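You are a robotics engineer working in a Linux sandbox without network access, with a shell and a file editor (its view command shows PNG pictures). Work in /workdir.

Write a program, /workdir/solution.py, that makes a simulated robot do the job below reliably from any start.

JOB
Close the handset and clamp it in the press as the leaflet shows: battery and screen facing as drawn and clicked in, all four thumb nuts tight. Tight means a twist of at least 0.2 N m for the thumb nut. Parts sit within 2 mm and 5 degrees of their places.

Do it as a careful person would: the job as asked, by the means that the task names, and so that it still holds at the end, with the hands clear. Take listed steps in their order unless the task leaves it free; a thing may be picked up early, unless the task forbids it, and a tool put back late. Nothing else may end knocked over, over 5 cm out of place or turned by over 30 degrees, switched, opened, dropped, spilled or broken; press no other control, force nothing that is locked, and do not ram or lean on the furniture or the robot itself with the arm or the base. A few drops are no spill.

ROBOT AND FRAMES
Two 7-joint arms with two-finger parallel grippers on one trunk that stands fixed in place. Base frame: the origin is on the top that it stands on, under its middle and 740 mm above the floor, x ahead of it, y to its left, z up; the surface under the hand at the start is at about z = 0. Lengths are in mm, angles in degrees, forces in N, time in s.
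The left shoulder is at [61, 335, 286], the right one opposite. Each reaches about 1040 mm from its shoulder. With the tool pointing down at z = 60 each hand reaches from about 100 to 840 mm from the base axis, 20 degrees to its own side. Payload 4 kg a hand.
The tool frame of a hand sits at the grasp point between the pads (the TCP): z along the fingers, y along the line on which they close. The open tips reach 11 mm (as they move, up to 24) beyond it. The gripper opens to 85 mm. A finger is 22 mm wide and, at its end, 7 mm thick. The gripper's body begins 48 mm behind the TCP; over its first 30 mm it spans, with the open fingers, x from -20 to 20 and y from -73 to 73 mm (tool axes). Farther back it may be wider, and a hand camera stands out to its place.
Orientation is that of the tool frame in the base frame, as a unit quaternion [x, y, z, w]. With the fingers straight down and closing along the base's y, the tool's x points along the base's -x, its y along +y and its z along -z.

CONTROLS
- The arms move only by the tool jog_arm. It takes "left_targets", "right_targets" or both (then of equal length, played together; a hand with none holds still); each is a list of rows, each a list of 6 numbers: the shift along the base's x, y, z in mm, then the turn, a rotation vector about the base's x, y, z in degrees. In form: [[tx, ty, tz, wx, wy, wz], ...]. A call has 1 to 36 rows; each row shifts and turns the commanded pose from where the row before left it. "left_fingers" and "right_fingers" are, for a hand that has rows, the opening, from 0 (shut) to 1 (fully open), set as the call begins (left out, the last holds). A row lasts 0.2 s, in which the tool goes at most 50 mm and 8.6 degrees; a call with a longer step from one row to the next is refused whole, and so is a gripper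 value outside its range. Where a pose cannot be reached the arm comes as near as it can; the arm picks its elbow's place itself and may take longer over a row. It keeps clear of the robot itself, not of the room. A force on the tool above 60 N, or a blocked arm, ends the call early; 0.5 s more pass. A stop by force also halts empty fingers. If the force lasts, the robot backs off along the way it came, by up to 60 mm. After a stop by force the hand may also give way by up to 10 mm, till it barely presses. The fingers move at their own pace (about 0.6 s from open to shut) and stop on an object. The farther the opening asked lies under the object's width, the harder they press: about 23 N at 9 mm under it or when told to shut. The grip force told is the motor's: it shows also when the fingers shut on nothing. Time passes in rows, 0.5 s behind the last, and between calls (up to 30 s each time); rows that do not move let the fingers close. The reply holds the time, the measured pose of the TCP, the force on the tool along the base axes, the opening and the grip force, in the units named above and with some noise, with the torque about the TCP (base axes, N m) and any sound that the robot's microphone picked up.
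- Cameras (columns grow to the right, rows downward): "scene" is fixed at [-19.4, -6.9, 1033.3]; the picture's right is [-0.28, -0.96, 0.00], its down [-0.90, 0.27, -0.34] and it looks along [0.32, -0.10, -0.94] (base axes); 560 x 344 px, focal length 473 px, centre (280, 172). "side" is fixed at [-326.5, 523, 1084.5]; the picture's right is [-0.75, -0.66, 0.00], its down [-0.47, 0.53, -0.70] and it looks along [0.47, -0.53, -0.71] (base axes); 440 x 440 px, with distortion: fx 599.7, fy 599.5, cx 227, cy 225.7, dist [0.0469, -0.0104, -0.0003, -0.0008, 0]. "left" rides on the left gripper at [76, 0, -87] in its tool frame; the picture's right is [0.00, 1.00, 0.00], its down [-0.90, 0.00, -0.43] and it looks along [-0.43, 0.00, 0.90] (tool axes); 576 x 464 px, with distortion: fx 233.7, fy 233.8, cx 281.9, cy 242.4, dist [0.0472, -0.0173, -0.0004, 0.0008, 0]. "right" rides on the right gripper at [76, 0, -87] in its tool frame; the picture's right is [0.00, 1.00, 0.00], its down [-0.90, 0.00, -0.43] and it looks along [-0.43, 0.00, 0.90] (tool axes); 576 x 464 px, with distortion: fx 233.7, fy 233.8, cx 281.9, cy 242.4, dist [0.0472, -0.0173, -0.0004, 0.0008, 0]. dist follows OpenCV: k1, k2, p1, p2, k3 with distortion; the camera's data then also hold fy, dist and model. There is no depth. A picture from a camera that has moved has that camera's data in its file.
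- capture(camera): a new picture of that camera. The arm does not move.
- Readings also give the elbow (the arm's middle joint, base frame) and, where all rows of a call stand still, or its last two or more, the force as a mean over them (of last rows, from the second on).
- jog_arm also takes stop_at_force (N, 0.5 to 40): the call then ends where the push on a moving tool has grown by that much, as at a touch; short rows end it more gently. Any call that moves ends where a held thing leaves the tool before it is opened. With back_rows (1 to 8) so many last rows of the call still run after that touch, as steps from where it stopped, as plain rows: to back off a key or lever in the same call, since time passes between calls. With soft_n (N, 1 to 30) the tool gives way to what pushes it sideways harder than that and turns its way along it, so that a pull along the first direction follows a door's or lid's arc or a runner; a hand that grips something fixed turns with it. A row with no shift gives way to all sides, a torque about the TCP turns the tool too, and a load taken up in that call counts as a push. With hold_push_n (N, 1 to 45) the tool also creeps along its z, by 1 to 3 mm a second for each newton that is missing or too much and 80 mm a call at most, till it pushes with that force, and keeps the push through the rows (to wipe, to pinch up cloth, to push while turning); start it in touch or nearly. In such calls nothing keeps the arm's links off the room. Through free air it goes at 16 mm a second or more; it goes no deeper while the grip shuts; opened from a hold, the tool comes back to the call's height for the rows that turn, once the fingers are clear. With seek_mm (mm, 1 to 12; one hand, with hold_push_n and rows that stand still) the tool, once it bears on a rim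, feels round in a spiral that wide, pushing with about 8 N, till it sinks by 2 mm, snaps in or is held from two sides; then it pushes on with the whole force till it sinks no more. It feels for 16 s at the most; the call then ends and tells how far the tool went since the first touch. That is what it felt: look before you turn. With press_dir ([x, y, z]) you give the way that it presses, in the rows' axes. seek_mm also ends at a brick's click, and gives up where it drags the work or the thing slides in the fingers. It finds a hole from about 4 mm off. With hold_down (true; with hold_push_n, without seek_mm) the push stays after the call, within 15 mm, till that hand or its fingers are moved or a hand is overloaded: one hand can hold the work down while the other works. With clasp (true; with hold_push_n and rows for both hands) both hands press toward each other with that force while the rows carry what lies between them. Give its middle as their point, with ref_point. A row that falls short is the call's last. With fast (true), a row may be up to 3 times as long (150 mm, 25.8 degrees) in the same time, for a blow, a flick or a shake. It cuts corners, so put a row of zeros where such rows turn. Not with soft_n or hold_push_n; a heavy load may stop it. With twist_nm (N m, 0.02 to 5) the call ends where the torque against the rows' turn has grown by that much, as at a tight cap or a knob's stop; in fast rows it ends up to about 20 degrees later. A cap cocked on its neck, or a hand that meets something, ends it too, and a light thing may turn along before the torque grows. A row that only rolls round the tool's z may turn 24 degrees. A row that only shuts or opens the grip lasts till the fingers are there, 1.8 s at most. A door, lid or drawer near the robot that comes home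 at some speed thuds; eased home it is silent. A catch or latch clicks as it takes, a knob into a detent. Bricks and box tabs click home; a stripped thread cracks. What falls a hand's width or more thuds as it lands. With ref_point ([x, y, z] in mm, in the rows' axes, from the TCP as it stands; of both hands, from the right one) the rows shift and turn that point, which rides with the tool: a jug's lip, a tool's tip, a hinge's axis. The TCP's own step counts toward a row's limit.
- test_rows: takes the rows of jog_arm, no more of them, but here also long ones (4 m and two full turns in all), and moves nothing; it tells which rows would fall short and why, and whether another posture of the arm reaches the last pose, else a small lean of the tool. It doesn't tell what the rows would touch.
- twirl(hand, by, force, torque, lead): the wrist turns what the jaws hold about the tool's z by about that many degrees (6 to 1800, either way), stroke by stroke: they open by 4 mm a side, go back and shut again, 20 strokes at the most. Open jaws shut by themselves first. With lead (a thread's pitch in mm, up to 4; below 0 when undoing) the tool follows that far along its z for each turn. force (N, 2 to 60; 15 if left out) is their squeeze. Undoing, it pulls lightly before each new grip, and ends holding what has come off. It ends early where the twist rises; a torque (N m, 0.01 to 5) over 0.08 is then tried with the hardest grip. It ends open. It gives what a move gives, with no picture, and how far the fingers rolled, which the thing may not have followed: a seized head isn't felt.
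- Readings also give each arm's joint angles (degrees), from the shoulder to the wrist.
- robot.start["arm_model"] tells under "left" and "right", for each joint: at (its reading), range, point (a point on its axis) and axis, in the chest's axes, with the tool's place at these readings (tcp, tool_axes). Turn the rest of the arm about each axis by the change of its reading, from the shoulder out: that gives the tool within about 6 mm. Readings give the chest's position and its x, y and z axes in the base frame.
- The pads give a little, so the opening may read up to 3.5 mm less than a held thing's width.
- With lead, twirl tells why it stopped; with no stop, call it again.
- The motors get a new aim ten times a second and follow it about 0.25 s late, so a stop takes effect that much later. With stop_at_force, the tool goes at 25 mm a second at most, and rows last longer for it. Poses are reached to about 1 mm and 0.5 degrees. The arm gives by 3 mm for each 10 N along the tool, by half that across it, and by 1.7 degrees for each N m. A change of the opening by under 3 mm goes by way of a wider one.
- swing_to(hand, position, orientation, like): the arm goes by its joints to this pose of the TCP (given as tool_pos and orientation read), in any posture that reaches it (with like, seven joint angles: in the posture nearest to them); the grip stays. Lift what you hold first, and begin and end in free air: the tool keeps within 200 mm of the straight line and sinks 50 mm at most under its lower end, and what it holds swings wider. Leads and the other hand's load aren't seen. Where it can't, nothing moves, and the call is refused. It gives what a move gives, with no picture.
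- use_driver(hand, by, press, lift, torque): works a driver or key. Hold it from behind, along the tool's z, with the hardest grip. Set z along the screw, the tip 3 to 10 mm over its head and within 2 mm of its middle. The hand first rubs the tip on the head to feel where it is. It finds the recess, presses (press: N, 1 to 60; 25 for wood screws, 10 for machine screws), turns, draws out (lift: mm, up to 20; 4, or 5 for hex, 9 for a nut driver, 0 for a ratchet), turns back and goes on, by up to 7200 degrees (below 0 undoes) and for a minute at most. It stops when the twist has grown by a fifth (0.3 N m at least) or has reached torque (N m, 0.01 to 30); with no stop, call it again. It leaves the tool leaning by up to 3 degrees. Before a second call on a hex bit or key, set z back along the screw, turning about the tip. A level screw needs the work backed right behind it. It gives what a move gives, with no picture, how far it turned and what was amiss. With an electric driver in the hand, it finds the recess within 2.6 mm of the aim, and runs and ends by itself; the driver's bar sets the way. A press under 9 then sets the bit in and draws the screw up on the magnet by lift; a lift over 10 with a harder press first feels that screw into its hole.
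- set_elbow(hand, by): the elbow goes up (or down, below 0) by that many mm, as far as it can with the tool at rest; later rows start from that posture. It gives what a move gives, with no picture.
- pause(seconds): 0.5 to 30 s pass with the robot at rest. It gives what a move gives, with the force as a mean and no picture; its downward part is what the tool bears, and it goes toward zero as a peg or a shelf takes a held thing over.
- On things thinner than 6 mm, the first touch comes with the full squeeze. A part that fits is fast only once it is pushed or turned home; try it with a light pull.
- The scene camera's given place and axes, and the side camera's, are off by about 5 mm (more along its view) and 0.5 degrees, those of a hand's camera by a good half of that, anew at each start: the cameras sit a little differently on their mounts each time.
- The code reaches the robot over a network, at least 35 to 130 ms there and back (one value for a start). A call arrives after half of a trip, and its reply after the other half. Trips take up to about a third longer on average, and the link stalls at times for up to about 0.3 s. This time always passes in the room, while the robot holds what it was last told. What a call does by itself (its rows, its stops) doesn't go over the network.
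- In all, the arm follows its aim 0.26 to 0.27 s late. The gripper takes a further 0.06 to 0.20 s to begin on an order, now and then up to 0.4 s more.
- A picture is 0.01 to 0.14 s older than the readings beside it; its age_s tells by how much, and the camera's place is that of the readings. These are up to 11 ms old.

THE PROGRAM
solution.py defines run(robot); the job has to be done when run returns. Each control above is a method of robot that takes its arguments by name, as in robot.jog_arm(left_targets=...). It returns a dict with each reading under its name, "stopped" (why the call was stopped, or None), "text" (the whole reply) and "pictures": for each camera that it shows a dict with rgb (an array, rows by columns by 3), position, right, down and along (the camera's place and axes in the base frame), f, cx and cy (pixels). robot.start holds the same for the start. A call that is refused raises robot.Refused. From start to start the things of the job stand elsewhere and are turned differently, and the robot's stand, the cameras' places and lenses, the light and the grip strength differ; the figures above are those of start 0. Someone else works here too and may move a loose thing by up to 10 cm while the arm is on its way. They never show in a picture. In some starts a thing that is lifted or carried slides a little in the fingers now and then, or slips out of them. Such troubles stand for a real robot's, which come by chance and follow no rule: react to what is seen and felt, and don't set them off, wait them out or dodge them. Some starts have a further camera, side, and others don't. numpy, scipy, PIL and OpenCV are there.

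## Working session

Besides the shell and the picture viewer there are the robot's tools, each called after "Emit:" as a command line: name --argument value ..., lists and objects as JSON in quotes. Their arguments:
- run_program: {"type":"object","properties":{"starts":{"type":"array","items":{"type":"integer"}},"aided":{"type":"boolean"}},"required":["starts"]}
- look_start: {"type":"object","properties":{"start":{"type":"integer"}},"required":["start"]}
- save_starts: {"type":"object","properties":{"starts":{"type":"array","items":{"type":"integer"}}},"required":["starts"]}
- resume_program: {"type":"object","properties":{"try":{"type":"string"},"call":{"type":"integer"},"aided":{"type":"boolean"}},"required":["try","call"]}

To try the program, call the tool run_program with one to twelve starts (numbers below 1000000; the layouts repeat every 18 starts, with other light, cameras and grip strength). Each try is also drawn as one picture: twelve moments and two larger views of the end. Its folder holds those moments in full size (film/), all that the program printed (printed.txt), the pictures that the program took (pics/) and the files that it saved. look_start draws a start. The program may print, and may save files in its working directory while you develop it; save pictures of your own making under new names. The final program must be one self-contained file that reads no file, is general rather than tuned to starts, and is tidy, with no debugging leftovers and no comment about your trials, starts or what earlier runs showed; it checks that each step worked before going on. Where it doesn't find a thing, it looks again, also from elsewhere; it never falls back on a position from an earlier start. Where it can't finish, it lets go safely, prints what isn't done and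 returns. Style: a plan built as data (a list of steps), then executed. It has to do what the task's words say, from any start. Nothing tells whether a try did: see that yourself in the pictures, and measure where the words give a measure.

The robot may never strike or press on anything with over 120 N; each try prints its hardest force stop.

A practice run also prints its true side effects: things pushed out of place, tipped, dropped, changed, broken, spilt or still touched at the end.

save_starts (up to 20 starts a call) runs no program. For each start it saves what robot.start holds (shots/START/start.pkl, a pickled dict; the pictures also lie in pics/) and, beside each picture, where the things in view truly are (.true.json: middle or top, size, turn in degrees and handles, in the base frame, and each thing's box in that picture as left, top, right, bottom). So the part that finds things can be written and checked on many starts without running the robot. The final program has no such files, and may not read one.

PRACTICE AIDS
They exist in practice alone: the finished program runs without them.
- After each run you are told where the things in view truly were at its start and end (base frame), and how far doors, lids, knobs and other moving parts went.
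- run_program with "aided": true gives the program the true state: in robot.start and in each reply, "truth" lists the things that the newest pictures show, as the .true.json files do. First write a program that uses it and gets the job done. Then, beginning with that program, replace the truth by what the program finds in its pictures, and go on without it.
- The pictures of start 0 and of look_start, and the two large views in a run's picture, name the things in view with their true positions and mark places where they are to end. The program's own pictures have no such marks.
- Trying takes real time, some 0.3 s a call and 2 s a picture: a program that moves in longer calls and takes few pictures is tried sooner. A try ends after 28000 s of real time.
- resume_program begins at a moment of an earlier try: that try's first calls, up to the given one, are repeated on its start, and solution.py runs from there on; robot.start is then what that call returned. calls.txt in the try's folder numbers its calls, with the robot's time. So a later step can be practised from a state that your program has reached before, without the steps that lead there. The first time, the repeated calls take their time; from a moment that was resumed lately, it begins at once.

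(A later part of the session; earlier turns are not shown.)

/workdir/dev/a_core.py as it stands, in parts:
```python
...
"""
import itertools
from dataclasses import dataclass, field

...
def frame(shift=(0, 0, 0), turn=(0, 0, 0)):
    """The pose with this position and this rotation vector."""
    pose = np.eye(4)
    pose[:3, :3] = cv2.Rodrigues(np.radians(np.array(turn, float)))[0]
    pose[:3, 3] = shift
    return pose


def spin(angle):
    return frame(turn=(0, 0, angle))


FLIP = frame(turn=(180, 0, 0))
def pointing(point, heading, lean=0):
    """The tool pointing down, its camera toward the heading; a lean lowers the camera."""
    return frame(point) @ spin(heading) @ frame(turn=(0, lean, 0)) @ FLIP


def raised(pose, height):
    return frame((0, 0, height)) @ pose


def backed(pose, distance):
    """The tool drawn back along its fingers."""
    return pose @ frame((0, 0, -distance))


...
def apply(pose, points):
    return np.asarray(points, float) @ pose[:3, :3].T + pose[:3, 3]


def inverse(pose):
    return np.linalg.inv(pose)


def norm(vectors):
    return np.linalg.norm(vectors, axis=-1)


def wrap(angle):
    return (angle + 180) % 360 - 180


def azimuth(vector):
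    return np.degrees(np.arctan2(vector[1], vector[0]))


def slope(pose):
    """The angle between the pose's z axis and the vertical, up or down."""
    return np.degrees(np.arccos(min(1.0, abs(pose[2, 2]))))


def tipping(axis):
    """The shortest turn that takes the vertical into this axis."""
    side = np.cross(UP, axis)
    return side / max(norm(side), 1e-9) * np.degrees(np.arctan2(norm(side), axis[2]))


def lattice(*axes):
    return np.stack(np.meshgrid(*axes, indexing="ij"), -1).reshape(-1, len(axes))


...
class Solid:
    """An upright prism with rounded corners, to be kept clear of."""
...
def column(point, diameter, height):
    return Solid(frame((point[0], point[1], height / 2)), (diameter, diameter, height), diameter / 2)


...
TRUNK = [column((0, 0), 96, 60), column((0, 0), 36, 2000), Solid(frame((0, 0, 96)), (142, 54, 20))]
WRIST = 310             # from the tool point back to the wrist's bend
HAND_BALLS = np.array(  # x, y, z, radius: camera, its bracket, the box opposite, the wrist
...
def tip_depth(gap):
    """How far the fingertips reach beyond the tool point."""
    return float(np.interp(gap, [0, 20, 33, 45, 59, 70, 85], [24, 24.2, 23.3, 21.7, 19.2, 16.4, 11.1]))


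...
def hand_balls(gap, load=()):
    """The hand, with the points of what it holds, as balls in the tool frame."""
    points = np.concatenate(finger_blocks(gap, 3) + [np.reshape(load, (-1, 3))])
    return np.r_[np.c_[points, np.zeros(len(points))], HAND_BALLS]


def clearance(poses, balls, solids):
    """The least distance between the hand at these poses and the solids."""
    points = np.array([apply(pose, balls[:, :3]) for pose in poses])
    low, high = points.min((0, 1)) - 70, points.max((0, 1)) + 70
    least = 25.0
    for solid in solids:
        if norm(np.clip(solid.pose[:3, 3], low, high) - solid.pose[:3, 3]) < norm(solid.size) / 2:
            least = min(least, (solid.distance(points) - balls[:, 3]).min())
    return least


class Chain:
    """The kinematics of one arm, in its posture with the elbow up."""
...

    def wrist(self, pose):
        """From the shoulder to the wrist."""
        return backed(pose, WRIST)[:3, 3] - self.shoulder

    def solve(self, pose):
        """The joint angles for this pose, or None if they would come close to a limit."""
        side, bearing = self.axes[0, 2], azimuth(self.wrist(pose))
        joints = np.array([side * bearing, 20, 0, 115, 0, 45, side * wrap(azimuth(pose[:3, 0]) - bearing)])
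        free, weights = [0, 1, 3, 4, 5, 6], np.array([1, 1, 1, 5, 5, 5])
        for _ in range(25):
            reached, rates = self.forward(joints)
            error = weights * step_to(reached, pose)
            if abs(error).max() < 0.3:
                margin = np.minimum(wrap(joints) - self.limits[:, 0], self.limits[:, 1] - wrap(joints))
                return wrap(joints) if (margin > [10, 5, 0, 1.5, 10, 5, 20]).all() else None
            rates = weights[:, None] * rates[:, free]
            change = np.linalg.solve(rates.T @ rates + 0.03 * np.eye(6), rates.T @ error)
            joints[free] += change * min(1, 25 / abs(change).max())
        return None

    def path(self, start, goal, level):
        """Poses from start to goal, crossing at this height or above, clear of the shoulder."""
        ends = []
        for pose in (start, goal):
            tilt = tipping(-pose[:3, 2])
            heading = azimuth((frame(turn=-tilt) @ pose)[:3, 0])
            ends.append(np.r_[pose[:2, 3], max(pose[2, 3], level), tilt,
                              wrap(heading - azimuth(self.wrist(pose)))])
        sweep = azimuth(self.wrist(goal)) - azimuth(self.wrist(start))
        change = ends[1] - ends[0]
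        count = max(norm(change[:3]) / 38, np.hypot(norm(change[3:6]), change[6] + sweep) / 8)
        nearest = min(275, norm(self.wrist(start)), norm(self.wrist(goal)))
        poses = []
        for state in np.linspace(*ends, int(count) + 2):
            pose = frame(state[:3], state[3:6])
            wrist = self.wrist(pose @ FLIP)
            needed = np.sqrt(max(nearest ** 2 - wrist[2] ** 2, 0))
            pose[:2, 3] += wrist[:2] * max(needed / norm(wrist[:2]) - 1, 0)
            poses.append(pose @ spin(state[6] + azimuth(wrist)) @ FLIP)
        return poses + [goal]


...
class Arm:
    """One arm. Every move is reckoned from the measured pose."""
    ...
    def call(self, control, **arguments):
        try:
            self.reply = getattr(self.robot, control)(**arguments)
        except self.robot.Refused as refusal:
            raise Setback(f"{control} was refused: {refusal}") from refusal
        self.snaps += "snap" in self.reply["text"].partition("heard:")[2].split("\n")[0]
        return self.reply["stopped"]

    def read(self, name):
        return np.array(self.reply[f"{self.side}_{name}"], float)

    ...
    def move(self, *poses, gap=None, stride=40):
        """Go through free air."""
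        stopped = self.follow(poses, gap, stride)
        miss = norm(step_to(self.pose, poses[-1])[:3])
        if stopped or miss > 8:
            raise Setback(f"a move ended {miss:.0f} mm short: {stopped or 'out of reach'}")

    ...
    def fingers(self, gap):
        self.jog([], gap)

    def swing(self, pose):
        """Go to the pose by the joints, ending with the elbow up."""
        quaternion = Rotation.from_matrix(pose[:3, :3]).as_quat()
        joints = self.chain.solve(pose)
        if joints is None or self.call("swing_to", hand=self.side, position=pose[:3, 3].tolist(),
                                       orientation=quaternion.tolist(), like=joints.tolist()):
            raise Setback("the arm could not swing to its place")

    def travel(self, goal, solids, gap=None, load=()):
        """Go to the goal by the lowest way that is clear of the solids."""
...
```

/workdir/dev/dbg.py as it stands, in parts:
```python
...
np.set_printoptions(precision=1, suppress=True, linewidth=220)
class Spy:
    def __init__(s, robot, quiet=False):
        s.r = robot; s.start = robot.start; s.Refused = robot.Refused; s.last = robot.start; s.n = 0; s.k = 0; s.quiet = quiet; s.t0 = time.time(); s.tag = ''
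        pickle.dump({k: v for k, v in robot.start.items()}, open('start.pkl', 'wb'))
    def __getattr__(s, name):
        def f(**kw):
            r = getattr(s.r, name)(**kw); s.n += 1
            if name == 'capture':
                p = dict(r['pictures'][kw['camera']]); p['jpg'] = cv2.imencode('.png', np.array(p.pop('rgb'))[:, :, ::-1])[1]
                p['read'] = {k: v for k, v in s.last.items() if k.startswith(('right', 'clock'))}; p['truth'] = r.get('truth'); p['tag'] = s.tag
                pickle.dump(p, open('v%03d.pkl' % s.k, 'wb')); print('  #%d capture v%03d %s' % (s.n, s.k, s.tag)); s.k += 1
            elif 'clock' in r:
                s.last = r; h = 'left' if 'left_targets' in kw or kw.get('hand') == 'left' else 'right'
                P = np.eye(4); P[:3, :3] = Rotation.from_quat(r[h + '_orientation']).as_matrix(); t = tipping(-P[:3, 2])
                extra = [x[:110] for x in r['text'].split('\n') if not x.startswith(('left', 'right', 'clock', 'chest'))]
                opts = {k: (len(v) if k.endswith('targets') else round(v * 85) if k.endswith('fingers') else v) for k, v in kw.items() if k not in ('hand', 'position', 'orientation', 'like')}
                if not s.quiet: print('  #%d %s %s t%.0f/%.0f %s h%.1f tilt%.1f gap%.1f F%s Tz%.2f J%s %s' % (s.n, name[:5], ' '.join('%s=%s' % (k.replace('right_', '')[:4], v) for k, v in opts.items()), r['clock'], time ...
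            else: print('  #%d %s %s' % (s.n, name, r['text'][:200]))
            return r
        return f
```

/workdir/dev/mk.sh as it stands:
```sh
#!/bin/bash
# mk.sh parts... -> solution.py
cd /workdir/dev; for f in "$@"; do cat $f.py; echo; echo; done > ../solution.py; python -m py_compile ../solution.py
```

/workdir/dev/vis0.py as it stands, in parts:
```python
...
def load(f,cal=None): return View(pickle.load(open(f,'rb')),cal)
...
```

View /workdir/dev/a.png

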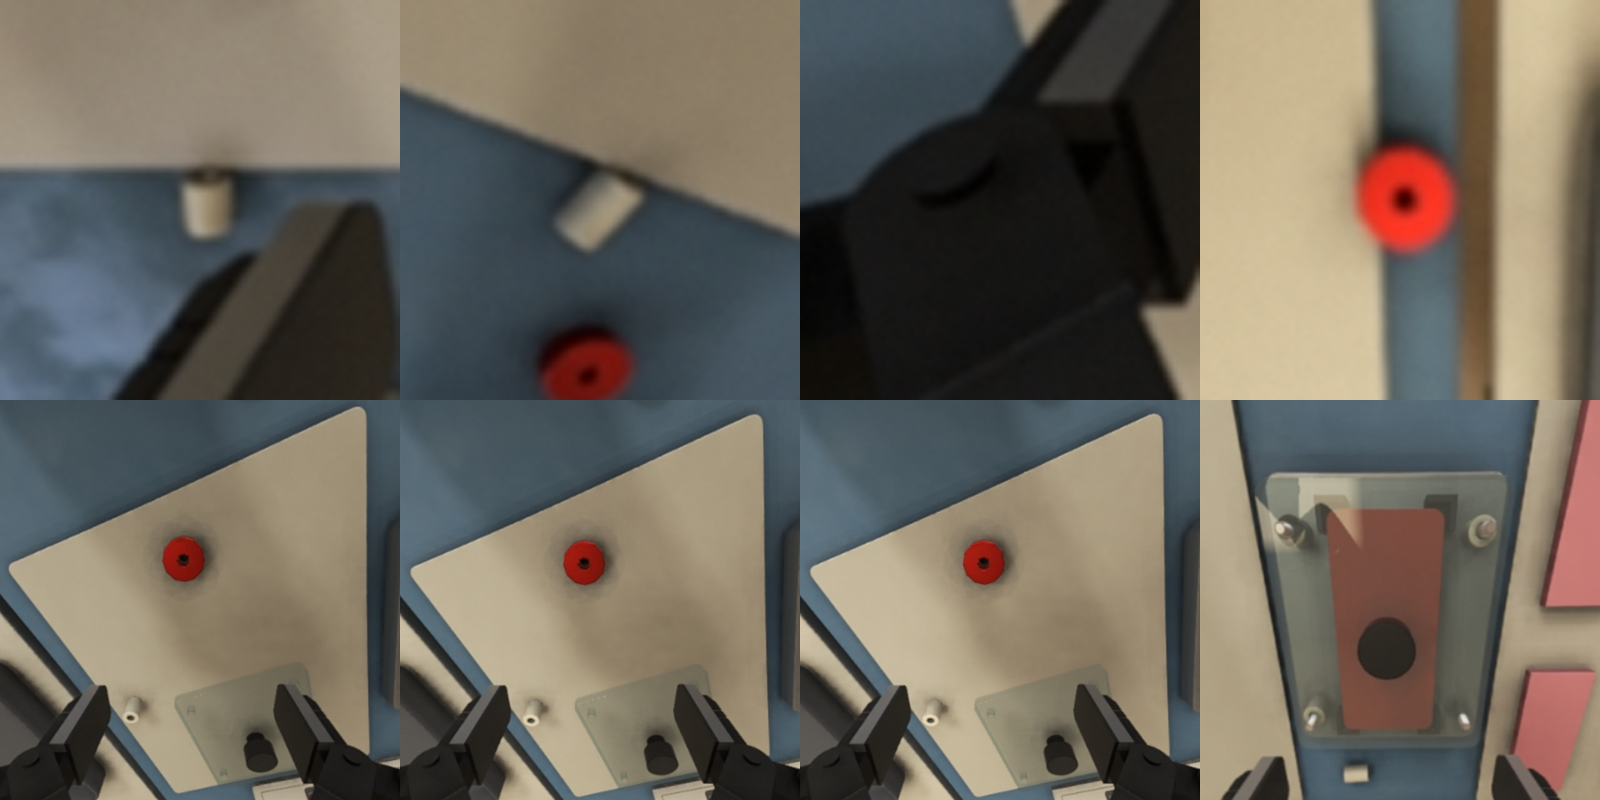

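```bash
cd /workdir; cat > dev/b_parts.py <<'E'
# ---------------------------------------------------------------- the parts

@dataclass(frozen=True)
class Shape:
    name: str
    size: tuple             # length, width, height
    corner: float           # radius of the outline's corners
    tips: float = 0         # height of the fingertips above its underside, when held
    bore: float = 0         # diameter of the hole, for the round parts
    count: int = 1

    @property
    def width(self):
        """Its width between the fingers."""
        return KNOB.size[1] if self is PLATE else self.size[1]


BASE = Shape("press base", (160, 128, 16), 9)
BLUE_PAD = Shape("blue pad", (124, 59, 4), 8, tips=0.8)
HANDSET = Shape("open handset", (124, 59, 7), 8, tips=1.5)
BATTERY = Shape("battery", (80, 33, 4), 1, tips=1.0)
SCREEN = Shape("screen", (124, 59, 4), 8, tips=1.0)
RED_PAD = Shape("red pad", (124, 59, 5), 8, tips=1.0)
SLEEVE = Shape("sleeve", (14, 14, 19), 7, tips=6, bore=6.5, count=4)
PLATE = Shape("clear plate", (144, 118, 8), 8, tips=21)
KNOB = Shape("knob", (28, 28, 16), 14)
NUT = Shape("thumb nut", (25.5, 25.5, 15), 12.75, tips=4, bore=6, count=4)

KNOB_ON_PLATE = frame((0, 0, 22))
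STUDS = [(52, 48), (-52, -48), (-52, 48), (52, -48)]    # on the base, in crosswise order
STUD_TOP, GUIDE_TOP = 34, 16.5                          # above the base's top face
LEAFLET = frame((168, 0, -8), (0, 30, 0)) @ frame((50, 0, 150))     # leans back behind the base


@dataclass(eq=False)
class Part:
    shape: Shape
    pose: np.ndarray
    score: float = 0
    views: list = field(default_factory=list)   # the pictures that show it at this pose
    seated: bool = False

    @property
    def position(self):
        return self.pose[:3, 3]

    @property
    def bottom(self):
        return apply(self.pose, hull_points(self.shape))[:, 2].min()

    def solids(self):
        solids = [Solid(self.pose, self.shape.size, self.shape.corner)]
        if self.shape is PLATE:
            solids.append(Solid(self.pose @ frame((0, 0, 15)), (28, 28, 30), 14))
        if self.shape is BASE:
            solids.append(Solid(self.pose @ LEAFLET, (100, 1200, 310)))
            for x, y in np.sign(STUDS):
                solids.append(Solid(self.pose @ frame((52 * x, 48 * y, 8)), (6, 6, 2 * STUD_TOP), 3))
                solids.append(Solid(self.pose @ frame((60 * x, 27.5 * y, 8)), (15, 15, 2 * GUIDE_TOP)))
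        return solids


def hull_points(shape):
    """Points round the rims of a part's two faces."""
    half = np.array(shape.size) / 2
    if shape.bore:
        angles, sides = lattice(np.radians(range(0, 360, 30)), (-1, 1)).T
        return np.c_[np.cos(angles), np.sin(angles), sides] * half
    return lattice(np.linspace(-1, 1, 9), np.linspace(-1, 1, 5), (-1, 1)) * half


def tips_above(tool, gap, level):
    """The tool's pose, raised as far as it takes to keep the fingertips above the level."""
    corners = lattice((-11, 11), (-gap / 2 - 7, gap / 2 + 7), [tip_depth(gap)])
    return raised(tool, max(0, level - apply(tool, corners)[:, 2].min()))


def grips(part, leans):
    """Ways to take hold of a part: (cost, the tool's pose, that pose in the part's frame)."""
    shape, floor = part.shape, part.bottom
    underside = -shape.size[2] / 2
    headings = range(0, 360, 15) if shape.bore or shape is PLATE else (0, 180)
    poses = [part.pose, part.pose @ FLIP] if shape.bore and slope(part.pose) > 60 else [part.pose]
    for pose, heading, lean in itertools.product(poses, headings, leans):
        grip = backed(pointing((0, 0, underside + shape.tips), heading, lean), tip_depth(shape.width))
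        tool = pose @ tips_above(grip, shape.width, underside + 0.8)
        if abs(tool[2, 1]) < 0.45 and slope(tool) < 58 and tool[2, 2] < 0:
            tool = tips_above(tool, shape.width, floor + 0.8)
            yield abs(lean) + slope(tool) + 150 * abs(tool[2, 1]), tool, inverse(pose) @ tool


def ranked(options, chain, balls, solids, retreat):
    """Yield the options that the arm can reach and leave untouched, cheapest first.

    An option starts with its cost and a tool pose; retreat(pose, mm) is the way out from there.
    """
    numbers = itertools.count()
    queue = [(option[0] + abs(chain.twist(option[1])) / 25, next(numbers), False, option) for option in options]
    heapq.heapify(queue)
    while queue:
        cost, number, checked, option = heapq.heappop(queue)
        if checked:
            yield option
            continue
        poses = [retreat(option[1], distance) for distance in (0, 10, 25, HOVER)]
        if chain.solve(poses[0]) is not None and chain.solve(poses[-1]) is not None:
            room = clearance(poses, balls, solids)
            if room > 1:
                heapq.heappush(queue, (cost + 2 * max(0, 9 - room) ** 1.5, number, True, option))
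E
python - <<'E'
s=open('dev/a_core.py').read()
s=s.replace("import itertools\n","import heapq\nimport itertools\n")
s=s.replace('''WRIST = 310 ''','''HOVER = 48              # the hand waits and looks this far from where it grips or lets go
WRIST = 310 ''')
s=s.replace('''    def solve(self, pose):
        """The joint angles for this pose, or None if they would come close to a limit."""
        side, bearing = self.axes[0, 2], azimuth(self.wrist(pose))
        joints = np.array([side * bearing, 20, 0, 115, 0, 45, side * wrap(azimuth(pose[:3, 0]) - bearing)])
''','''    def twist(self, pose):
        """How far the hand is turned from having its camera on the side away from the shoulder."""
        upright = frame(turn=-tipping(-pose[:3, 2])) @ pose
        return wrap(azimuth(upright[:3, 0]) - azimuth(self.wrist(pose)))

    def solve(self, pose):
        """The joint angles for this pose, or None if they would come close to a limit."""
        if not 240 < norm(self.wrist(pose)) < 725:
            return None
        side = self.axes[0, 2]
        joints = np.array([side * azimuth(self.wrist(pose)), 20, 0, 115, 0, 45, side * self.twist(pose)])
''')
s=s.replace('''        ends = []
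        for pose in (start, goal):
            tilt = tipping(-pose[:3, 2])
            heading = azimuth((frame(turn=-tilt) @ pose)[:3, 0])
            ends.append(np.r_[pose[:2, 3], max(pose[2, 3], level), tilt,
                              wrap(heading - azimuth(self.wrist(pose)))])
''','''        ends = [np.r_[pose[:2, 3], max(pose[2, 3], level), tipping(-pose[:3, 2]), self.twist(pose)]
                for pose in (start, goal)]
''')
s=s.replace('''    def wrist(self, pose):
        """From the shoulder to the wrist."""
        return backed(pose, WRIST)[:3, 3] - self.shoulder''','''    def wrist(self, pose):
        """From the shoulder to the wrist."""
        return pose[:3, 3] - WRIST * pose[:3, 2] - self.shoulder''')
open('dev/a_core.py','w').write(s)
s=open('dev/dbg.py').read()
s=s.replace("class Spy:","_log = None\ndef log(*a):\n    global _log\n    _log = _log or open('log.txt', 'w', buffering=1); print(*a, file=_log)\nclass Spy:").replace("print('  #","log('  #")
s=s.replace("np.round(r[h + '_joint angles']).astype(int),","str(np.round(r[h + '_joint angles']).astype(int)) + ' E' + str(np.round(r[h + '_elbow']).astype(int)),")
open('dev/dbg.py','w').write(s)
E
cat > dev/truth.py <<'E'
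NAMES = {'press base': BASE, 'blue silicone pad': BLUE_PAD, 'open handset': HANDSET, 'long battery': BATTERY, 'new screen': SCREEN, 'red silicone pad': RED_PAD, 'stop sleeve': SLEEVE, 'press plate': PLATE, 'thumb nut': NUT}
def true_parts(things):
    out = []
    for t in things:
        sh = NAMES.get(t['name'])
        if sh is None: continue
        x, y, z = t['centre']; b = t['foot_top_z'][0]; tilt = t.get('tilt', 0)
        if sh.bore and tilt > 60: pose = frame((x, y, b + 7)) @ spin(t['yaw'] + 90) @ frame(turn=(0, 90, 0))
        elif sh.bore: pose = frame((x, y, b + sh.size[2] / 2 if tilt < 3 else z))
        else: pose = frame((x, y, b + sh.size[2] / 2)) @ spin(t['yaw'] + 90)
        p = Part(sh, pose); p.tilt = tilt; out.append(p)
    return out
E
cat > dev/t2.py <<'E'
import sys,pickle,time,json,glob; sys.path.insert(0,'/workdir')
from solution import *
def things(s):
    T={}
    for f in glob.glob(f'/workdir/shots/{s}/pics/*.true.json'):
        for t in json.load(open(f))['things']: T[(t['name'],tuple(t['centre']))]=t
    return list(T.values())
if __name__=='__main__':
  for s in range(18):
    st=pickle.load(open(f'shots/{s}/start.pkl','rb')); c=Chain(st,'right'); P=true_parts(things(s)); out=[]; t=time.time()
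    for p in P:
        if p.shape is BASE: continue
        solids=TRUNK+[column(c.shoulder,94,340),Solid(frame((300,0,-50)),(3000,3000,96))]+[x for q in P if q is not p for x in q.solids()]
        gap=p.shape.width+(18 if p.shape.bore else 12); balls=hand_balls(gap)
        o=next(ranked(grips(p,(0,4,-4,8,-8,14,-14,20,-20,27,-27,35,-35,45,-45)),c,balls,solids,backed),None)
        if o is None: out.append(f'{p.shape.name} {p.position[:2]} NONE'); continue
        cl=clearance([backed(o[1],d) for d in (0,10,25,48)],balls,solids[:4]+solids[5:])
        if slope(o[1])>1 or cl<9: out.append(f'{p.shape.name[-6:]} {p.position[:2].astype(int)} tw{c.twist(o[1]):.0f} lean{-np.degrees(np.arcsin(o[1][2,0])):.0f} cl{cl:.0f}')
    print(s,'%.1fs'%(time.time()-t),' | '.join(out))
E
dev/mk.sh a_core b_parts dbg truth e_survey; python dev/t2.py
```

```text
0 0.8s sleeve [ 262 -195] tw10 lean4 cl13 | sleeve [ 194. -283.] NONE | sleeve [ 286 -304] tw-6 lean4 cl25 | mb nut [ 225 -401] tw-5 lean14 cl25 | mb nut [ 106 -137] tw-1 lean14 cl25 | mb nut [ 147 -311] tw1 lean35 cl18
1 0.9s ue pad [140 -22] tw-71 lean4 cl10 | sleeve [ 129 -162] tw5 lean14 cl20 | sleeve [ 221 -403] tw-4 lean14 cl25 | sleeve [   3 -433] tw-0 lean27 cl25 | sleeve [  80 -445] tw2 lean27 cl25 | mb nut [ 196 -306] tw3 lean20 cl25 | mb nut [ 119 -200] tw-3 lean20 cl16
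2 0.8s sleeve [ 188 -134] tw3 lean4 cl19 | sleeve [231 -89] tw-10 lean-0 cl9 | mb nut [ 152 -236] tw-0 lean27 cl25 | mb nut [ 117 -103] tw-1 lean4 cl25 | mb nut [185 -82] tw-3 lean-0 cl8 | mb nut [ 240 -293] tw2 lean14 cl25
3 0.9s sleeve [ 108 -162] tw1 lean14 cl25 | sleeve [ 155 -233] tw-0 lean20 cl25 | mb nut [ 481 -135] tw5 lean-0 cl7 | mb nut [ 265 -414] tw6 lean8 cl16 | mb nut [  90 -207] tw-1 lean27 cl21
4 1.0s sleeve [ 184 -322] tw-2 lean27 cl25 | sleeve [ 114 -391] tw1 lean35 cl25 | mb nut [ 304 -343] tw3 lean4 cl17 | mb nut [ 101 -176] tw-0 lean20 cl25 | mb nut [ 296 -284] tw4 lean4 cl17 | mb nut [ 110 -115] tw-2 lean8 cl25
5 1.6s sleeve [ 98 -16] tw65 lean-14 cl5 | sleeve [ 195 -273] tw4 lean20 cl25 | mb nut [  21 -216] tw5 lean27 cl20 | mb nut [ 109 -118] tw-2 lean8 cl25 | mb nut [ 109 -239] tw-1 lean27 cl25 | mb nut [ 252 -253] tw-6 lean8 cl25
6 1.7s sleeve [ 50 -52] tw-75 lean27 cl4 | mb nut [ 109 -201] tw3 lean20 cl25 | mb nut [  83 -132] tw-6 lean14 cl18 | mb nut [ 193 -237] tw-3 lean20 cl25 | mb nut [118 -48] tw27 lean-0 cl8
7 0.8s ue pad [ 266 -274] tw-12 lean8 cl18 | sleeve [ 179 -344] tw-4 lean27 cl4 | mb nut [ 177 -459] tw2 lean14 cl25
8 1.0s sleeve [  98 -241] tw-2 lean35 cl11 | sleeve [ 145 -186] tw0 lean14 cl12 | sleeve [ 108 -198] tw-6 lean20 cl6 | mb nut [ 260 -244] tw6 lean8 cl14 | mb nut [480  -9] tw-7 lean-0 cl8
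9 1.0s sleeve [ 269 -227] tw3 lean4 cl11 | sleeve [  21 -255] tw1 lean35 cl25 | mb nut [176 -91] tw-4 lean-0 cl8 | mb nut [  94 -149] tw-3 lean14 cl25
10 0.8s sleeve [ 268 -214] tw1 lean4 cl22
11 0.8s sleeve [ 108 -168] tw1 lean14 cl25 | sleeve [ 241 -195] tw-6 lean4 cl25 | mb nut [ 202 -412] tw0 lean20 cl25 | mb nut [ 110 -220] tw-2 lean27 cl16
12 0.8s sleeve [ 298. -368.] NONE | sleeve [ 225 -279] tw-1 lean14 cl18 | mb nut [134 -98] tw2 lean4 cl25 | mb nut [ 271 -314] tw-4 lean8 cl18 | mb nut [ 240 -175] tw4 lean4 cl25 | mb nut [  77 -250] tw-1 lean35 cl25
13 1.3s sleeve [ 105 -164] tw0 lean14 cl20 | sleeve [ 209 -183] tw0 lean8 cl10 | sleeve [ 114 -128] tw-0 lean8 cl23 | mb nut [ 88 -46] tw105 lean-8 cl5 | mb nut [ 257 -195] tw-4 lean4 cl18 | mb nut [ 232 -284] tw0 lean14 cl25
14 0.9s sleeve [ 106 -206] tw2 lean27 cl25 | sleeve [  98 -138] tw-24 lean14 cl7 | sleeve [ 204 -389] tw4 lean20 cl25 | mb nut [ 228 -252] tw4 lean14 cl25 | mb nut [ 139 -132] tw-7 lean8 cl9 | mb nut [ 298 -337] tw2 lean4 cl21
15 0.9s sleeve [ 236 -197] tw-18 lean8 cl11 | sleeve [ 257 -411] tw6 lean8 cl25 | sleeve [ 134 -443] tw-2 lean27 cl25 | mb nut [ 172 -236] tw3 lean20 cl25 | mb nut [ 215 -334] tw1 lean20 cl25 | mb nut [ 122 -396] tw1 lean35 cl11
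16 0.9s ue pad [ 237 -261] tw-16 lean14 cl18 | sleeve [ 143 -436] tw3 lean27 cl21 | screen [ 239 -171] tw-39 lean4 cl18 | mb nut [ 111 -500] tw-1 lean14 cl25 | mb nut [ 210 -432] tw3 lean14 cl25
17 1.0s sleeve [ 151 -171] tw-0 lean14 cl12 | sleeve [ 171 -275] tw2 lean27 cl25 | sleeve [ 154 -338] tw2 lean35 cl25 | sleeve [ 424 -280] tw7 lean-0 cl8 | mb nut [ 111 -193] tw3 lean20 cl8 | mb nut [ 483 -185] tw11 lean-0 cl8 | mb nut [ 197 -188] tw-1 lean14 cl12 | mb nut [ 286 -268] tw-0 lean4 cl25
```

```bash
cd /workdir; python - <<'E'
s=open('dev/a_core.py').read()
s=s.replace('''    least = 25.0
''','''    least = min(25.0, (points[..., 2] - balls[:, 3])[:, balls[:, 3] > 0].min() - 5)
''').replace('The least distance between the hand at these poses and the solids.','The least distance from the hand at these poses to the solids, or from its body to the table.')
open('dev/a_core.py','w').write(s)
E
sed -i 's/,Solid(frame((300,0,-50)),(3000,3000,96))//; s/solids\[:4\]+solids\[5:\]/solids/' dev/t2.py; dev/mk.sh a_core b_parts dbg truth e_survey; cat > dev/t3.py <<'E'
import sys; sys.path.insert(0,'dev')
from t2 import *
st=pickle.load(open(f'shots/12/start.pkl','rb')); c=Chain(st,'right'); P=true_parts(things(12))
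p=[q for q in P if q.tilt>60][0]; print(p.pose,p.bottom)
for o in grips(p,(45,-45)): print(o[0],o[1][:3,3],o[1][:3,0],c.twist(o[1]),c.solve(o[1]))
E
python dev/t3.py
```

```text
[[  -0.    1.   -0.  298.]
 [  -0.   -0.   -1. -368.]
 [  -1.    0.    0.    4.]
 [   0.    0.    0.    1.]] -3.0
90.00000000000003 [ 297.4 -384.1   22.6] [-0.  -0.7 -0.7] -42.06615652313616 [-50.1  50.4   0.  123.7 -38.4  49.5  -5.2]
130.74333962350715 [ 293.  -384.    25.4] [ 0.2 -0.7 -0.7] -27.64863890164085 [-58.3  50.9   0.  130.5 -49.2  46.   22.2]
130.7433396235072 [ 301.9 -384.3   25.4] [0.2 0.7 0.7] 125.18325645591852 [-43.6  52.2   0.  115.4 -28.9  57.5 151.1]
90.00000000000001 [ 297.4 -384.1   22.6] [0.  0.7 0.7] 137.93384347686384 None
130.7433396235072 [ 293.  -384.    25.4] [-0.2  0.7  0.7] 152.35136109835912 None
130.74333962350718 [ 301.9 -384.3   25.4] [-0.2 -0.7 -0.7] -54.816743544081476 [-43.6  52.2   0.  115.4 -28.9  57.6 -28.9]
90.00000000000003 [ 298.6 -351.9   22.6] [ 0.   0.7 -0.7] 49.306640178049236 [ 38.4  50.1   0.  131.2  50.6  44.2  -1.4]
130.74333962350715 [ 303.  -352.    25.4] [-0.2  0.7 -0.7] 61.83785294064802 [ 32.2  51.2   0.  122.2  37.8  52.   26.2]
130.7433396235072 [ 294.1 -351.7   25.4] [-0.2 -0.7  0.7] -145.36445566995505 [ 46.8  51.9   0.  138.9  65.4  41.6 145.8]
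90.00000000000001 [ 298.6 -351.9   22.6] [-0.  -0.7  0.7] -130.69335982195076 None
130.7433396235072 [ 303.  -352.    25.4] [ 0.2 -0.7  0.7] -118.16214705935198 [  32.2   51.2    0.   122.2   37.7   52.  -153.8]
130.74333962350718 [ 294.1 -351.7   25.4] [ 0.2  0.7 -0.7] 34.63554433004498 [ 46.8  51.9   0.  138.9  65.4  41.6 -34.2]
```

```bash
cd /workdir; sed -i "s/pose = frame((x, y, b + 7)) @ spin/pose = frame((x, y, z)) @ spin/" dev/truth.py
cat > dev/e_survey.py <<'E'
def run(robot):
    robot = Spy(robot); arm = Arm(robot, 'right'); left = Arm(robot, 'left')
    T = {(t['name'], tuple(t['centre'])): t for t in robot.start['truth']}
    a = left.pose; goal = pointing((300, 560, 330), azimuth(a[:3, 0]) + azimuth(left.chain.wrist(pointing((300, 560, 330), 0))) - azimuth(left.chain.wrist(a)))
    left.move(goal)
    fixed = TRUNK + [column(arm.chain.shoulder, 94, 340)]
    def look(tag):
        robot.tag = tag; r = robot.capture(camera='right')
        for t in r['truth']:
            if not any(k[0] == t['name'] and norm(np.subtract(k[1], t['centre'])) < 3 for k in T): T[(t['name'], tuple(t['centre']))] = t
    views = [((330, -490, 250), 0, 0), ((200, -560, 250), -30, 10), ((330, -150, 250), 0, 0), ((200, -110, 250), 20, 10), ((290, 130, 250), 0, 0)]
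    arm.swing(pointing(*views[0]))
    for v in views:
        arm.travel(pointing(*v), fixed); look('survey')
    P = true_parts(T.values()); pickle.dump(list(T.values()), open('things.pkl', 'wb'))
    base = [p for p in P if p.shape is BASE][0]; px, py = base.position[:2]
    for h, z, off in [(0, 190, 30), (90, 100, 30), (0, 100, 30), (-70, 100, 30)]:
        p = pointing((px, py, z), h) @ frame((off - 76, 0, 0))
        arm.travel(p, fixed); look('cal')
    order = [BLUE_PAD, HANDSET, BATTERY, SCREEN, RED_PAD, SLEEVE, PLATE, NUT]
    for p in sorted([p for p in P if p is not base], key=lambda p: order.index(p.shape)):
        solids = fixed + [x for q in P if q is not p for x in q.solids()]
        gap = p.shape.width + (18 if p.shape.bore else 12)
        o = next(ranked(grips(p, (0, 4, -4, 8, -8, 14, -14, 20, -20, 27, -27, 35, -35, 45, -45)), arm.chain, hand_balls(gap), solids, backed), None)
        try:
            arm.travel(backed(o[1], HOVER), solids + p.solids(), gap)
            arm.call('set_elbow', hand='right', by=300)
            look('hover ' + p.shape.name); log('   want', arm.chain.solve(backed(o[1], HOVER)))
            arm.move(backed(o[1], 36))
            arm.move(backed(o[1], HOVER))
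        except Exception as e: print(p.shape.name, p.position, repr(e)); log('FAIL', e)
    arm.travel(pointing((px, py, 200), 0), solids)
E
dev/mk.sh a_core b_parts dbg truth e_survey; python dev/t2.py | grep -E '^(0|12|6|5) '
```

```text
0 0.7s sleeve [ 262 -195] tw10 lean4 cl13 | sleeve [ 194 -283] tw6 lean43 cl3 | sleeve [ 286 -304] tw-6 lean4 cl25 | mb nut [ 225 -401] tw-5 lean14 cl25 | mb nut [ 106 -137] tw-1 lean14 cl25 | mb nut [ 147 -311] tw1 lean35 cl18
5 1.3s sleeve [ 98 -16] tw103 lean-20 cl9 | sleeve [ 195 -273] tw4 lean20 cl25 | mb nut [  21 -216] tw5 lean27 cl20 | mb nut [ 109 -118] tw-2 lean8 cl25 | mb nut [ 109 -239] tw-1 lean27 cl25 | mb nut [ 252 -253] tw-6 lean8 cl25
6 1.4s sleeve [ 50 -52] tw-75 lean27 cl4 | mb nut [ 109 -201] tw3 lean20 cl25 | mb nut [  83 -132] tw-6 lean14 cl18 | mb nut [ 193 -237] tw-3 lean20 cl25
12 0.7s sleeve [ 298 -368] tw-42 lean45 cl7 | sleeve [ 225 -279] tw-1 lean14 cl18 | mb nut [134 -98] tw2 lean4 cl25 | mb nut [ 271 -314] tw-4 lean8 cl18 | mb nut [ 240 -175] tw4 lean4 cl25 | mb nut [  77 -250] tw-1 lean35 cl25
```

Emit:
run_program --starts '[0,1,3,5,6,7]' --aided true

```text
start 0: the program ran to its end; ended at 109 s after 91 calls; force stops 0; side effects: none; picture: runs/012_start0/film.png
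truly, at the start (base frame, mm): press base middle [345.0, -105.0, 25.0], turned -90.0 degrees; blue silicone pad middle [278.0, 20.0, 16.0], turned -87.0 degrees; red silicone pad middle [420.0, 118.0, 17.0], turned -87.0 degrees; open handset middle [425.0, 28.0, 17.0], turned -87.0 degrees; press plate middle [403.0, -300.0, 22.0], turned -99.0 degrees; stop sleeve middle [262.0, -195.0, 15.0], turned -117.0 degrees; stop sleeve middle [194.0, -283.0, 7.0], turned 82.0 degrees; stop sleeve middle [286.0, -304.0, 15.0], turned 47.0 degrees; stop sleeve middle [447.0, -417.0, 10.0], turned -161.0 degrees; long battery middle [342.0, 188.0, 16.0], turned -87.0 degrees; new screen middle [273.0, 110.0, 16.0], turned -87.0 degrees; thumb nut middle [225.0, -401.0, 13.0], turned 144.0 degrees; thumb nut middle [106.0, -137.0, 8.0], turned -44.0 degrees; thumb nut middle [169.0, -84.0, 8.0], turned 9.0 degrees; thumb nut middle [147.0, -311.0, 8.0], turned 63.0 degrees; leaflet middle [614.0, -105.0, 133.0], turned -90.0 degrees
truly, at the end (base frame, mm): press base middle [345.0, -105.0, 25.0], turned -90.0 degrees; blue silicone pad middle [278.0, 20.0, 16.0], turned -87.0 degrees; red silicone pad middle [420.0, 118.0, 17.0], turned -87.0 degrees; open handset middle [425.0, 28.0, 17.0], turned -87.0 degrees; press plate middle [403.0, -300.0, 22.0], turned -99.0 degrees; stop sleeve middle [262.0, -195.0, 15.0], turned -117.0 degrees; stop sleeve middle [194.0, -283.0, 7.0], turned 82.0 degrees; stop sleeve middle [262.0, -231.0, 15.0], turned 74.0 degrees; stop sleeve middle [447.0, -417.0, 10.0], turned -161.0 degrees; long battery middle [342.0, 188.0, 16.0], turned -87.0 degrees; new screen middle [273.0, 110.0, 16.0], turned -87.0 degrees; thumb nut middle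 [225.0, -401.0, 13.0], turned 144.0 degrees; thumb nut middle [106.0, -137.0, 8.0], turned -44.0 degrees; thumb nut middle [169.0, -84.0, 8.0], turned 9.0 degrees; thumb nut middle [147.0, -311.0, 8.0], turned 63.0 degrees; parts board middle [347.0, 96.0, 7.0], turned -87.0 degrees

start 1: the program ran to its end; ended at 114 s after 91 calls; force stops 0; side effects: none; picture: runs/012_start1/film.png
truly, at the start (base frame, mm): press base middle [295.0, -155.0, 25.0], turned -90.0 degrees; blue silicone pad middle [140.0, -22.0, 16.0], turned -89.0 degrees; red silicone pad middle [285.0, 70.0, 17.0], turned -89.0 degrees; open handset middle [287.0, -20.0, 17.0], turned -89.0 degrees; press plate middle [357.0, -336.0, 22.0], turned -109.0 degrees; stop sleeve middle [129.0, -162.0, 10.0], turned 15.0 degrees; stop sleeve middle [221.0, -403.0, 15.0], turned 93.0 degrees; stop sleeve middle [3.0, -433.0, 10.0], turned -37.0 degrees; stop sleeve middle [80.0, -445.0, 10.0], turned -30.0 degrees; long battery middle [210.0, 144.0, 16.0], turned -89.0 degrees; new screen middle [138.0, 68.0, 16.0], turned -89.0 degrees; thumb nut middle [196.0, -306.0, 13.0], turned 46.0 degrees; thumb nut middle [119.0, -200.0, 8.0], turned 176.0 degrees; thumb nut middle [417.0, -179.0, 8.0], turned -142.0 degrees; thumb nut middle [364.0, -465.0, 8.0], turned 108.0 degrees; leaflet middle [564.0, -155.0, 133.0], turned -90.0 degrees
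truly, at the end (base frame, mm): press base middle [295.0, -155.0, 25.0], turned -90.0 degrees; blue silicone pad middle [140.0, -22.0, 16.0], turned -89.0 degrees; red silicone pad middle [285.0, 70.0, 17.0], turned -89.0 degrees; open handset middle [287.0, -20.0, 17.0], turned -89.0 degrees; press plate middle [357.0, -336.0, 22.0], turned -109.0 degrees; stop sleeve middle [129.0, -162.0, 10.0], turned 15.0 degrees; stop sleeve middle [221.0, -403.0, 15.0], turned 93.0 degrees; stop sleeve middle [3.0, -433.0, 10.0], turned -37.0 degrees; stop sleeve middle [93.0, -387.0, 10.0], turned -29.0 degrees; long battery middle [210.0, 144.0, 16.0], turned -89.0 degrees; new screen middle [138.0, 68.0, 16.0], turned -89.0 degrees; thumb nut middle [196.0, -306.0, 13.0], turned 46.0 degrees; thumb nut middle [119.0, -200.0, 8.0], turned 176.0 degrees; thumb nut middle [417.0, -179.0, 8.0], turned -142.0 degrees; thumb nut middle [364.0, -465.0, 8.0], turned 108.0 degrees; parts board middle [303.0, -345.0, 3.0], turned -90.0 degrees

start 3: the program ran to its end; ended at 117 s after 91 calls; force stops 0; side effects: none; picture: runs/012_start3/film.png
truly, at the start (base frame, mm): press base middle [345.0, -105.0, 25.0], turned -90.0 degrees; blue silicone pad middle [280.0, 15.0, 16.0], turned -90.0 degrees; red silicone pad middle [427.0, 105.0, 17.0], turned -90.0 degrees; open handset middle [427.0, 15.0, 17.0], turned -90.0 degrees; press plate middle [423.0, -290.0, 22.0], turned -90.0 degrees; stop sleeve middle [309.0, -389.0, 15.0], turned -144.0 degrees; stop sleeve middle [194.0, -69.0, 10.0], turned 126.0 degrees; stop sleeve middle [108.0, -162.0, 10.0], turned 37.0 degrees; stop sleeve middle [155.0, -233.0, 10.0], turned 50.0 degrees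; long battery middle [353.0, 180.0, 16.0], turned -90.0 degrees; new screen middle [280.0, 105.0, 16.0], turned -90.0 degrees; thumb nut middle [136.0, -87.0, 8.0], turned 127.0 degrees; thumb nut middle [481.0, -135.0, 8.0], turned -51.0 degrees; thumb nut middle [265.0, -414.0, 10.0], turned 17.0 degrees; thumb nut middle [90.0, -207.0, 8.0], turned 116.0 degrees; leaflet middle [614.0, -105.0, 133.0], turned -90.0 degrees
truly, at the end (base frame, mm): press base middle [345.0, -105.0, 25.0], turned -90.0 degrees; blue silicone pad middle [280.0, 15.0, 16.0], turned -90.0 degrees; red silicone pad middle [427.0, 105.0, 17.0], turned -90.0 degrees; open handset middle [427.0, 15.0, 17.0], turned -90.0 degrees; press plate middle [423.0, -290.0, 22.0], turned -90.0 degrees; stop sleeve middle [309.0, -389.0, 15.0], turned -144.0 degrees; stop sleeve middle [194.0, -69.0, 10.0], turned 126.0 degrees; stop sleeve middle [108.0, -162.0, 10.0], turned 37.0 degrees; stop sleeve middle [155.0, -233.0, 10.0], turned 50.0 degrees; long battery middle [353.0, 180.0, 16.0], turned -90.0 degrees; new screen middle [280.0, 105.0, 16.0], turned -90.0 degrees; thumb nut middle [136.0, -87.0, 8.0], turned 127.0 degrees; thumb nut middle [481.0, -135.0, 8.0], turned -51.0 degrees; thumb nut middle [265.0, -414.0, 10.0], turned 17.0 degrees; thumb nut middle [90.0, -207.0, 8.0], turned 116.0 degrees; parts board middle [353.0, 87.0, 7.0], turned -90.0 degrees

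start 5: the program ran to its end; ended at 104 s after 81 calls; force stops 0; side effects: none; picture: runs/012_start5/film.png
truly, at the start (base frame, mm): press base middle [295.0, -55.0, 25.0], turned -90.0 degrees; blue silicone pad middle [226.0, 69.0, 16.0], turned -88.0 degrees; red silicone pad middle [371.0, 163.0, 17.0], turned -88.0 degrees; open handset middle [373.0, 73.0, 17.0], turned -88.0 degrees; press plate middle [373.0, -240.0, 22.0], turned -90.0 degrees; stop sleeve middle [98.0, -16.0, 10.0], turned -14.0 degrees; stop sleeve middle [408.0, -85.0, 10.0], turned -61.0 degrees; stop sleeve middle [161.0, -13.0, 10.0], turned -117.0 degrees; stop sleeve middle [195.0, -273.0, 15.0], turned 61.0 degrees; long battery middle [295.0, 236.0, 16.0], turned -88.0 degrees; new screen middle [224.0, 159.0, 16.0], turned -88.0 degrees; thumb nut middle [21.0, -216.0, 8.0], turned -57.0 degrees; thumb nut middle [109.0, -118.0, 8.0], turned 86.0 degrees; thumb nut middle [109.0, -239.0, 8.0], turned -14.0 degrees; thumb nut middle [252.0, -253.0, 13.0], turned 84.0 degrees; leaflet middle [564.0, -55.0, 133.0], turned -90.0 degrees
truly, at the end (base frame, mm): press base middle [295.0, -55.0, 25.0], turned -90.0 degrees; blue silicone pad middle [226.0, 69.0, 16.0], turned -88.0 degrees; red silicone pad middle [371.0, 163.0, 17.0], turned -88.0 degrees; open handset middle [373.0, 73.0, 17.0], turned -88.0 degrees; press plate middle [373.0, -240.0, 22.0], turned -90.0 degrees; stop sleeve middle [98.0, -16.0, 10.0], turned -14.0 degrees; stop sleeve middle [408.0, -85.0, 10.0], turned -61.0 degrees; stop sleeve middle [161.0, -13.0, 10.0], turned -117.0 degrees; stop sleeve middle [195.0, -273.0, 15.0], turned 61.0 degrees; long battery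 middle [295.0, 236.0, 16.0], turned -88.0 degrees; new screen middle [224.0, 159.0, 16.0], turned -88.0 degrees; thumb nut middle [21.0, -216.0, 8.0], turned -57.0 degrees; thumb nut middle [109.0, -118.0, 8.0], turned 86.0 degrees; thumb nut middle [109.0, -239.0, 8.0], turned -14.0 degrees; thumb nut middle [252.0, -253.0, 13.0], turned 84.0 degrees; parts board middle [303.0, -245.0, 3.0], turned -90.0 degrees
thumb nut [ 109.  -118.     7.5] Setback('there is no clear way for the hand')
thumb nut [ 109.  -239.     7.5] Setback('there is no clear way for the hand')

start 6: the program ran to its end; ended at 117 s after 91 calls; force stops 0; side effects: none; picture: runs/012_start6/film.png
truly, at the start (base frame, mm): press base middle [295.0, -105.0, 25.0], turned -90.0 degrees; blue silicone pad middle [230.0, 15.0, 16.0], turned -90.0 degrees; red silicone pad middle [377.0, 105.0, 17.0], turned -90.0 degrees; open handset middle [377.0, 15.0, 17.0], turned -90.0 degrees; press plate middle [373.0, -290.0, 22.0], turned -90.0 degrees; stop sleeve middle [50.0, -52.0, 10.0], turned 142.0 degrees; stop sleeve middle [412.0, -373.0, 15.0], turned -28.0 degrees; stop sleeve middle [159.0, -103.0, 10.0], turned 167.0 degrees; stop sleeve middle [327.0, -387.0, 15.0], turned -56.0 degrees; long battery middle [303.0, 180.0, 16.0], turned -90.0 degrees; new screen middle [230.0, 105.0, 16.0], turned -90.0 degrees; thumb nut middle [109.0, -201.0, 8.0], turned -159.0 degrees; thumb nut middle [83.0, -132.0, 8.0], turned -138.0 degrees; thumb nut middle [193.0, -237.0, 13.0], turned -34.0 degrees; thumb nut middle [118.0, -48.0, 8.0], turned 135.0 degrees; leaflet middle [567.0, -108.0, 133.0], turned -90.0 degrees
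truly, at the end (base frame, mm): press base middle [295.0, -105.0, 25.0], turned -90.0 degrees; blue silicone pad middle [230.0, 15.0, 16.0], turned -90.0 degrees; red silicone pad middle [377.0, 105.0, 17.0], turned -90.0 degrees; open handset middle [377.0, 15.0, 17.0], turned -90.0 degrees; press plate middle [373.0, -290.0, 22.0], turned -90.0 degrees; stop sleeve middle [50.0, -52.0, 10.0], turned 142.0 degrees; stop sleeve middle [412.0, -373.0, 15.0], turned -28.0 degrees; stop sleeve middle [159.0, -103.0, 10.0], turned 167.0 degrees; stop sleeve middle [327.0, -387.0, 15.0], turned -56.0 degrees; long battery middle [303.0, 180.0, 16.0], turned -90.0 degrees; new screen middle [230.0, 105.0, 16.0], turned -90.0 degrees; thumb nut middle [109.0, -201.0, 8.0], turned -159.0 degrees; thumb nut middle [83.0, -132.0, 8.0], turned -138.0 degrees; thumb nut middle [193.0, -237.0, 13.0], turned -34.0 degrees; thumb nut middle [118.0, -48.0, 8.0], turned 135.0 degrees; parts board middle [303.0, 87.0, 7.0], turned -90.0 degrees

start 7: the program ran to its end; ended at 112 s after 91 calls; force stops 0; side effects: none; picture: runs/012_start7/film.png
truly, at the start (base frame, mm): press base middle [345.0, -405.0, 25.0], turned -90.0 degrees; blue silicone pad middle [266.0, -274.0, 16.0], turned -89.0 degrees; red silicone pad middle [412.0, -183.0, 17.0], turned -89.0 degrees; open handset middle [413.0, -273.0, 17.0], turned -89.0 degrees; press plate middle [423.0, -590.0, 22.0], turned -90.0 degrees; stop sleeve middle [465.0, -383.0, 10.0], turned 91.0 degrees; stop sleeve middle [149.0, -615.0, 10.0], turned 27.0 degrees; stop sleeve middle [179.0, -344.0, 10.0], turned -5.0 degrees; stop sleeve middle [392.0, -683.0, 15.0], turned 116.0 degrees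; long battery middle [337.0, -109.0, 16.0], turned -89.0 degrees; new screen middle [265.0, -184.0, 16.0], turned -89.0 degrees; thumb nut middle [86.0, -688.0, 8.0], turned -174.0 degrees; thumb nut middle [222.0, -673.0, 13.0], turned 114.0 degrees; thumb nut middle [293.0, -560.0, 13.0], turned 94.0 degrees; thumb nut middle [177.0, -459.0, 8.0], turned 25.0 degrees; red scrap tray middle [365.0, 20.0, 15.0], turned -90.0 degrees
truly, at the end (base frame, mm): press base middle [345.0, -405.0, 25.0], turned -90.0 degrees; blue silicone pad middle [266.0, -274.0, 16.0], turned -89.0 degrees; red silicone pad middle [412.0, -183.0, 17.0], turned -89.0 degrees; open handset middle [413.0, -273.0, 17.0], turned -89.0 degrees; press plate middle [423.0, -590.0, 22.0], turned -90.0 degrees; stop sleeve middle [465.0, -383.0, 10.0], turned 91.0 degrees; stop sleeve middle [149.0, -615.0, 10.0], turned 27.0 degrees; stop sleeve middle [179.0, -344.0, 10.0], turned -5.0 degrees; stop sleeve middle [392.0, -683.0, 15.0], turned 116.0 degrees; long battery middle [337.0, -109.0, 16.0], turned -89.0 degrees; new screen middle [265.0, -184.0, 16.0], turned -89.0 degrees; thumb nut middle [86.0, -688.0, 8.0], turned -174.0 degrees; thumb nut middle [222.0, -673.0, 13.0], turned 114.0 degrees; thumb nut middle [293.0, -560.0, 13.0], turned 94.0 degrees; thumb nut middle [177.0, -459.0, 8.0], turned 25.0 degrees; parts board middle [353.0, -595.0, 3.0], turned -90.0 degrees
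```

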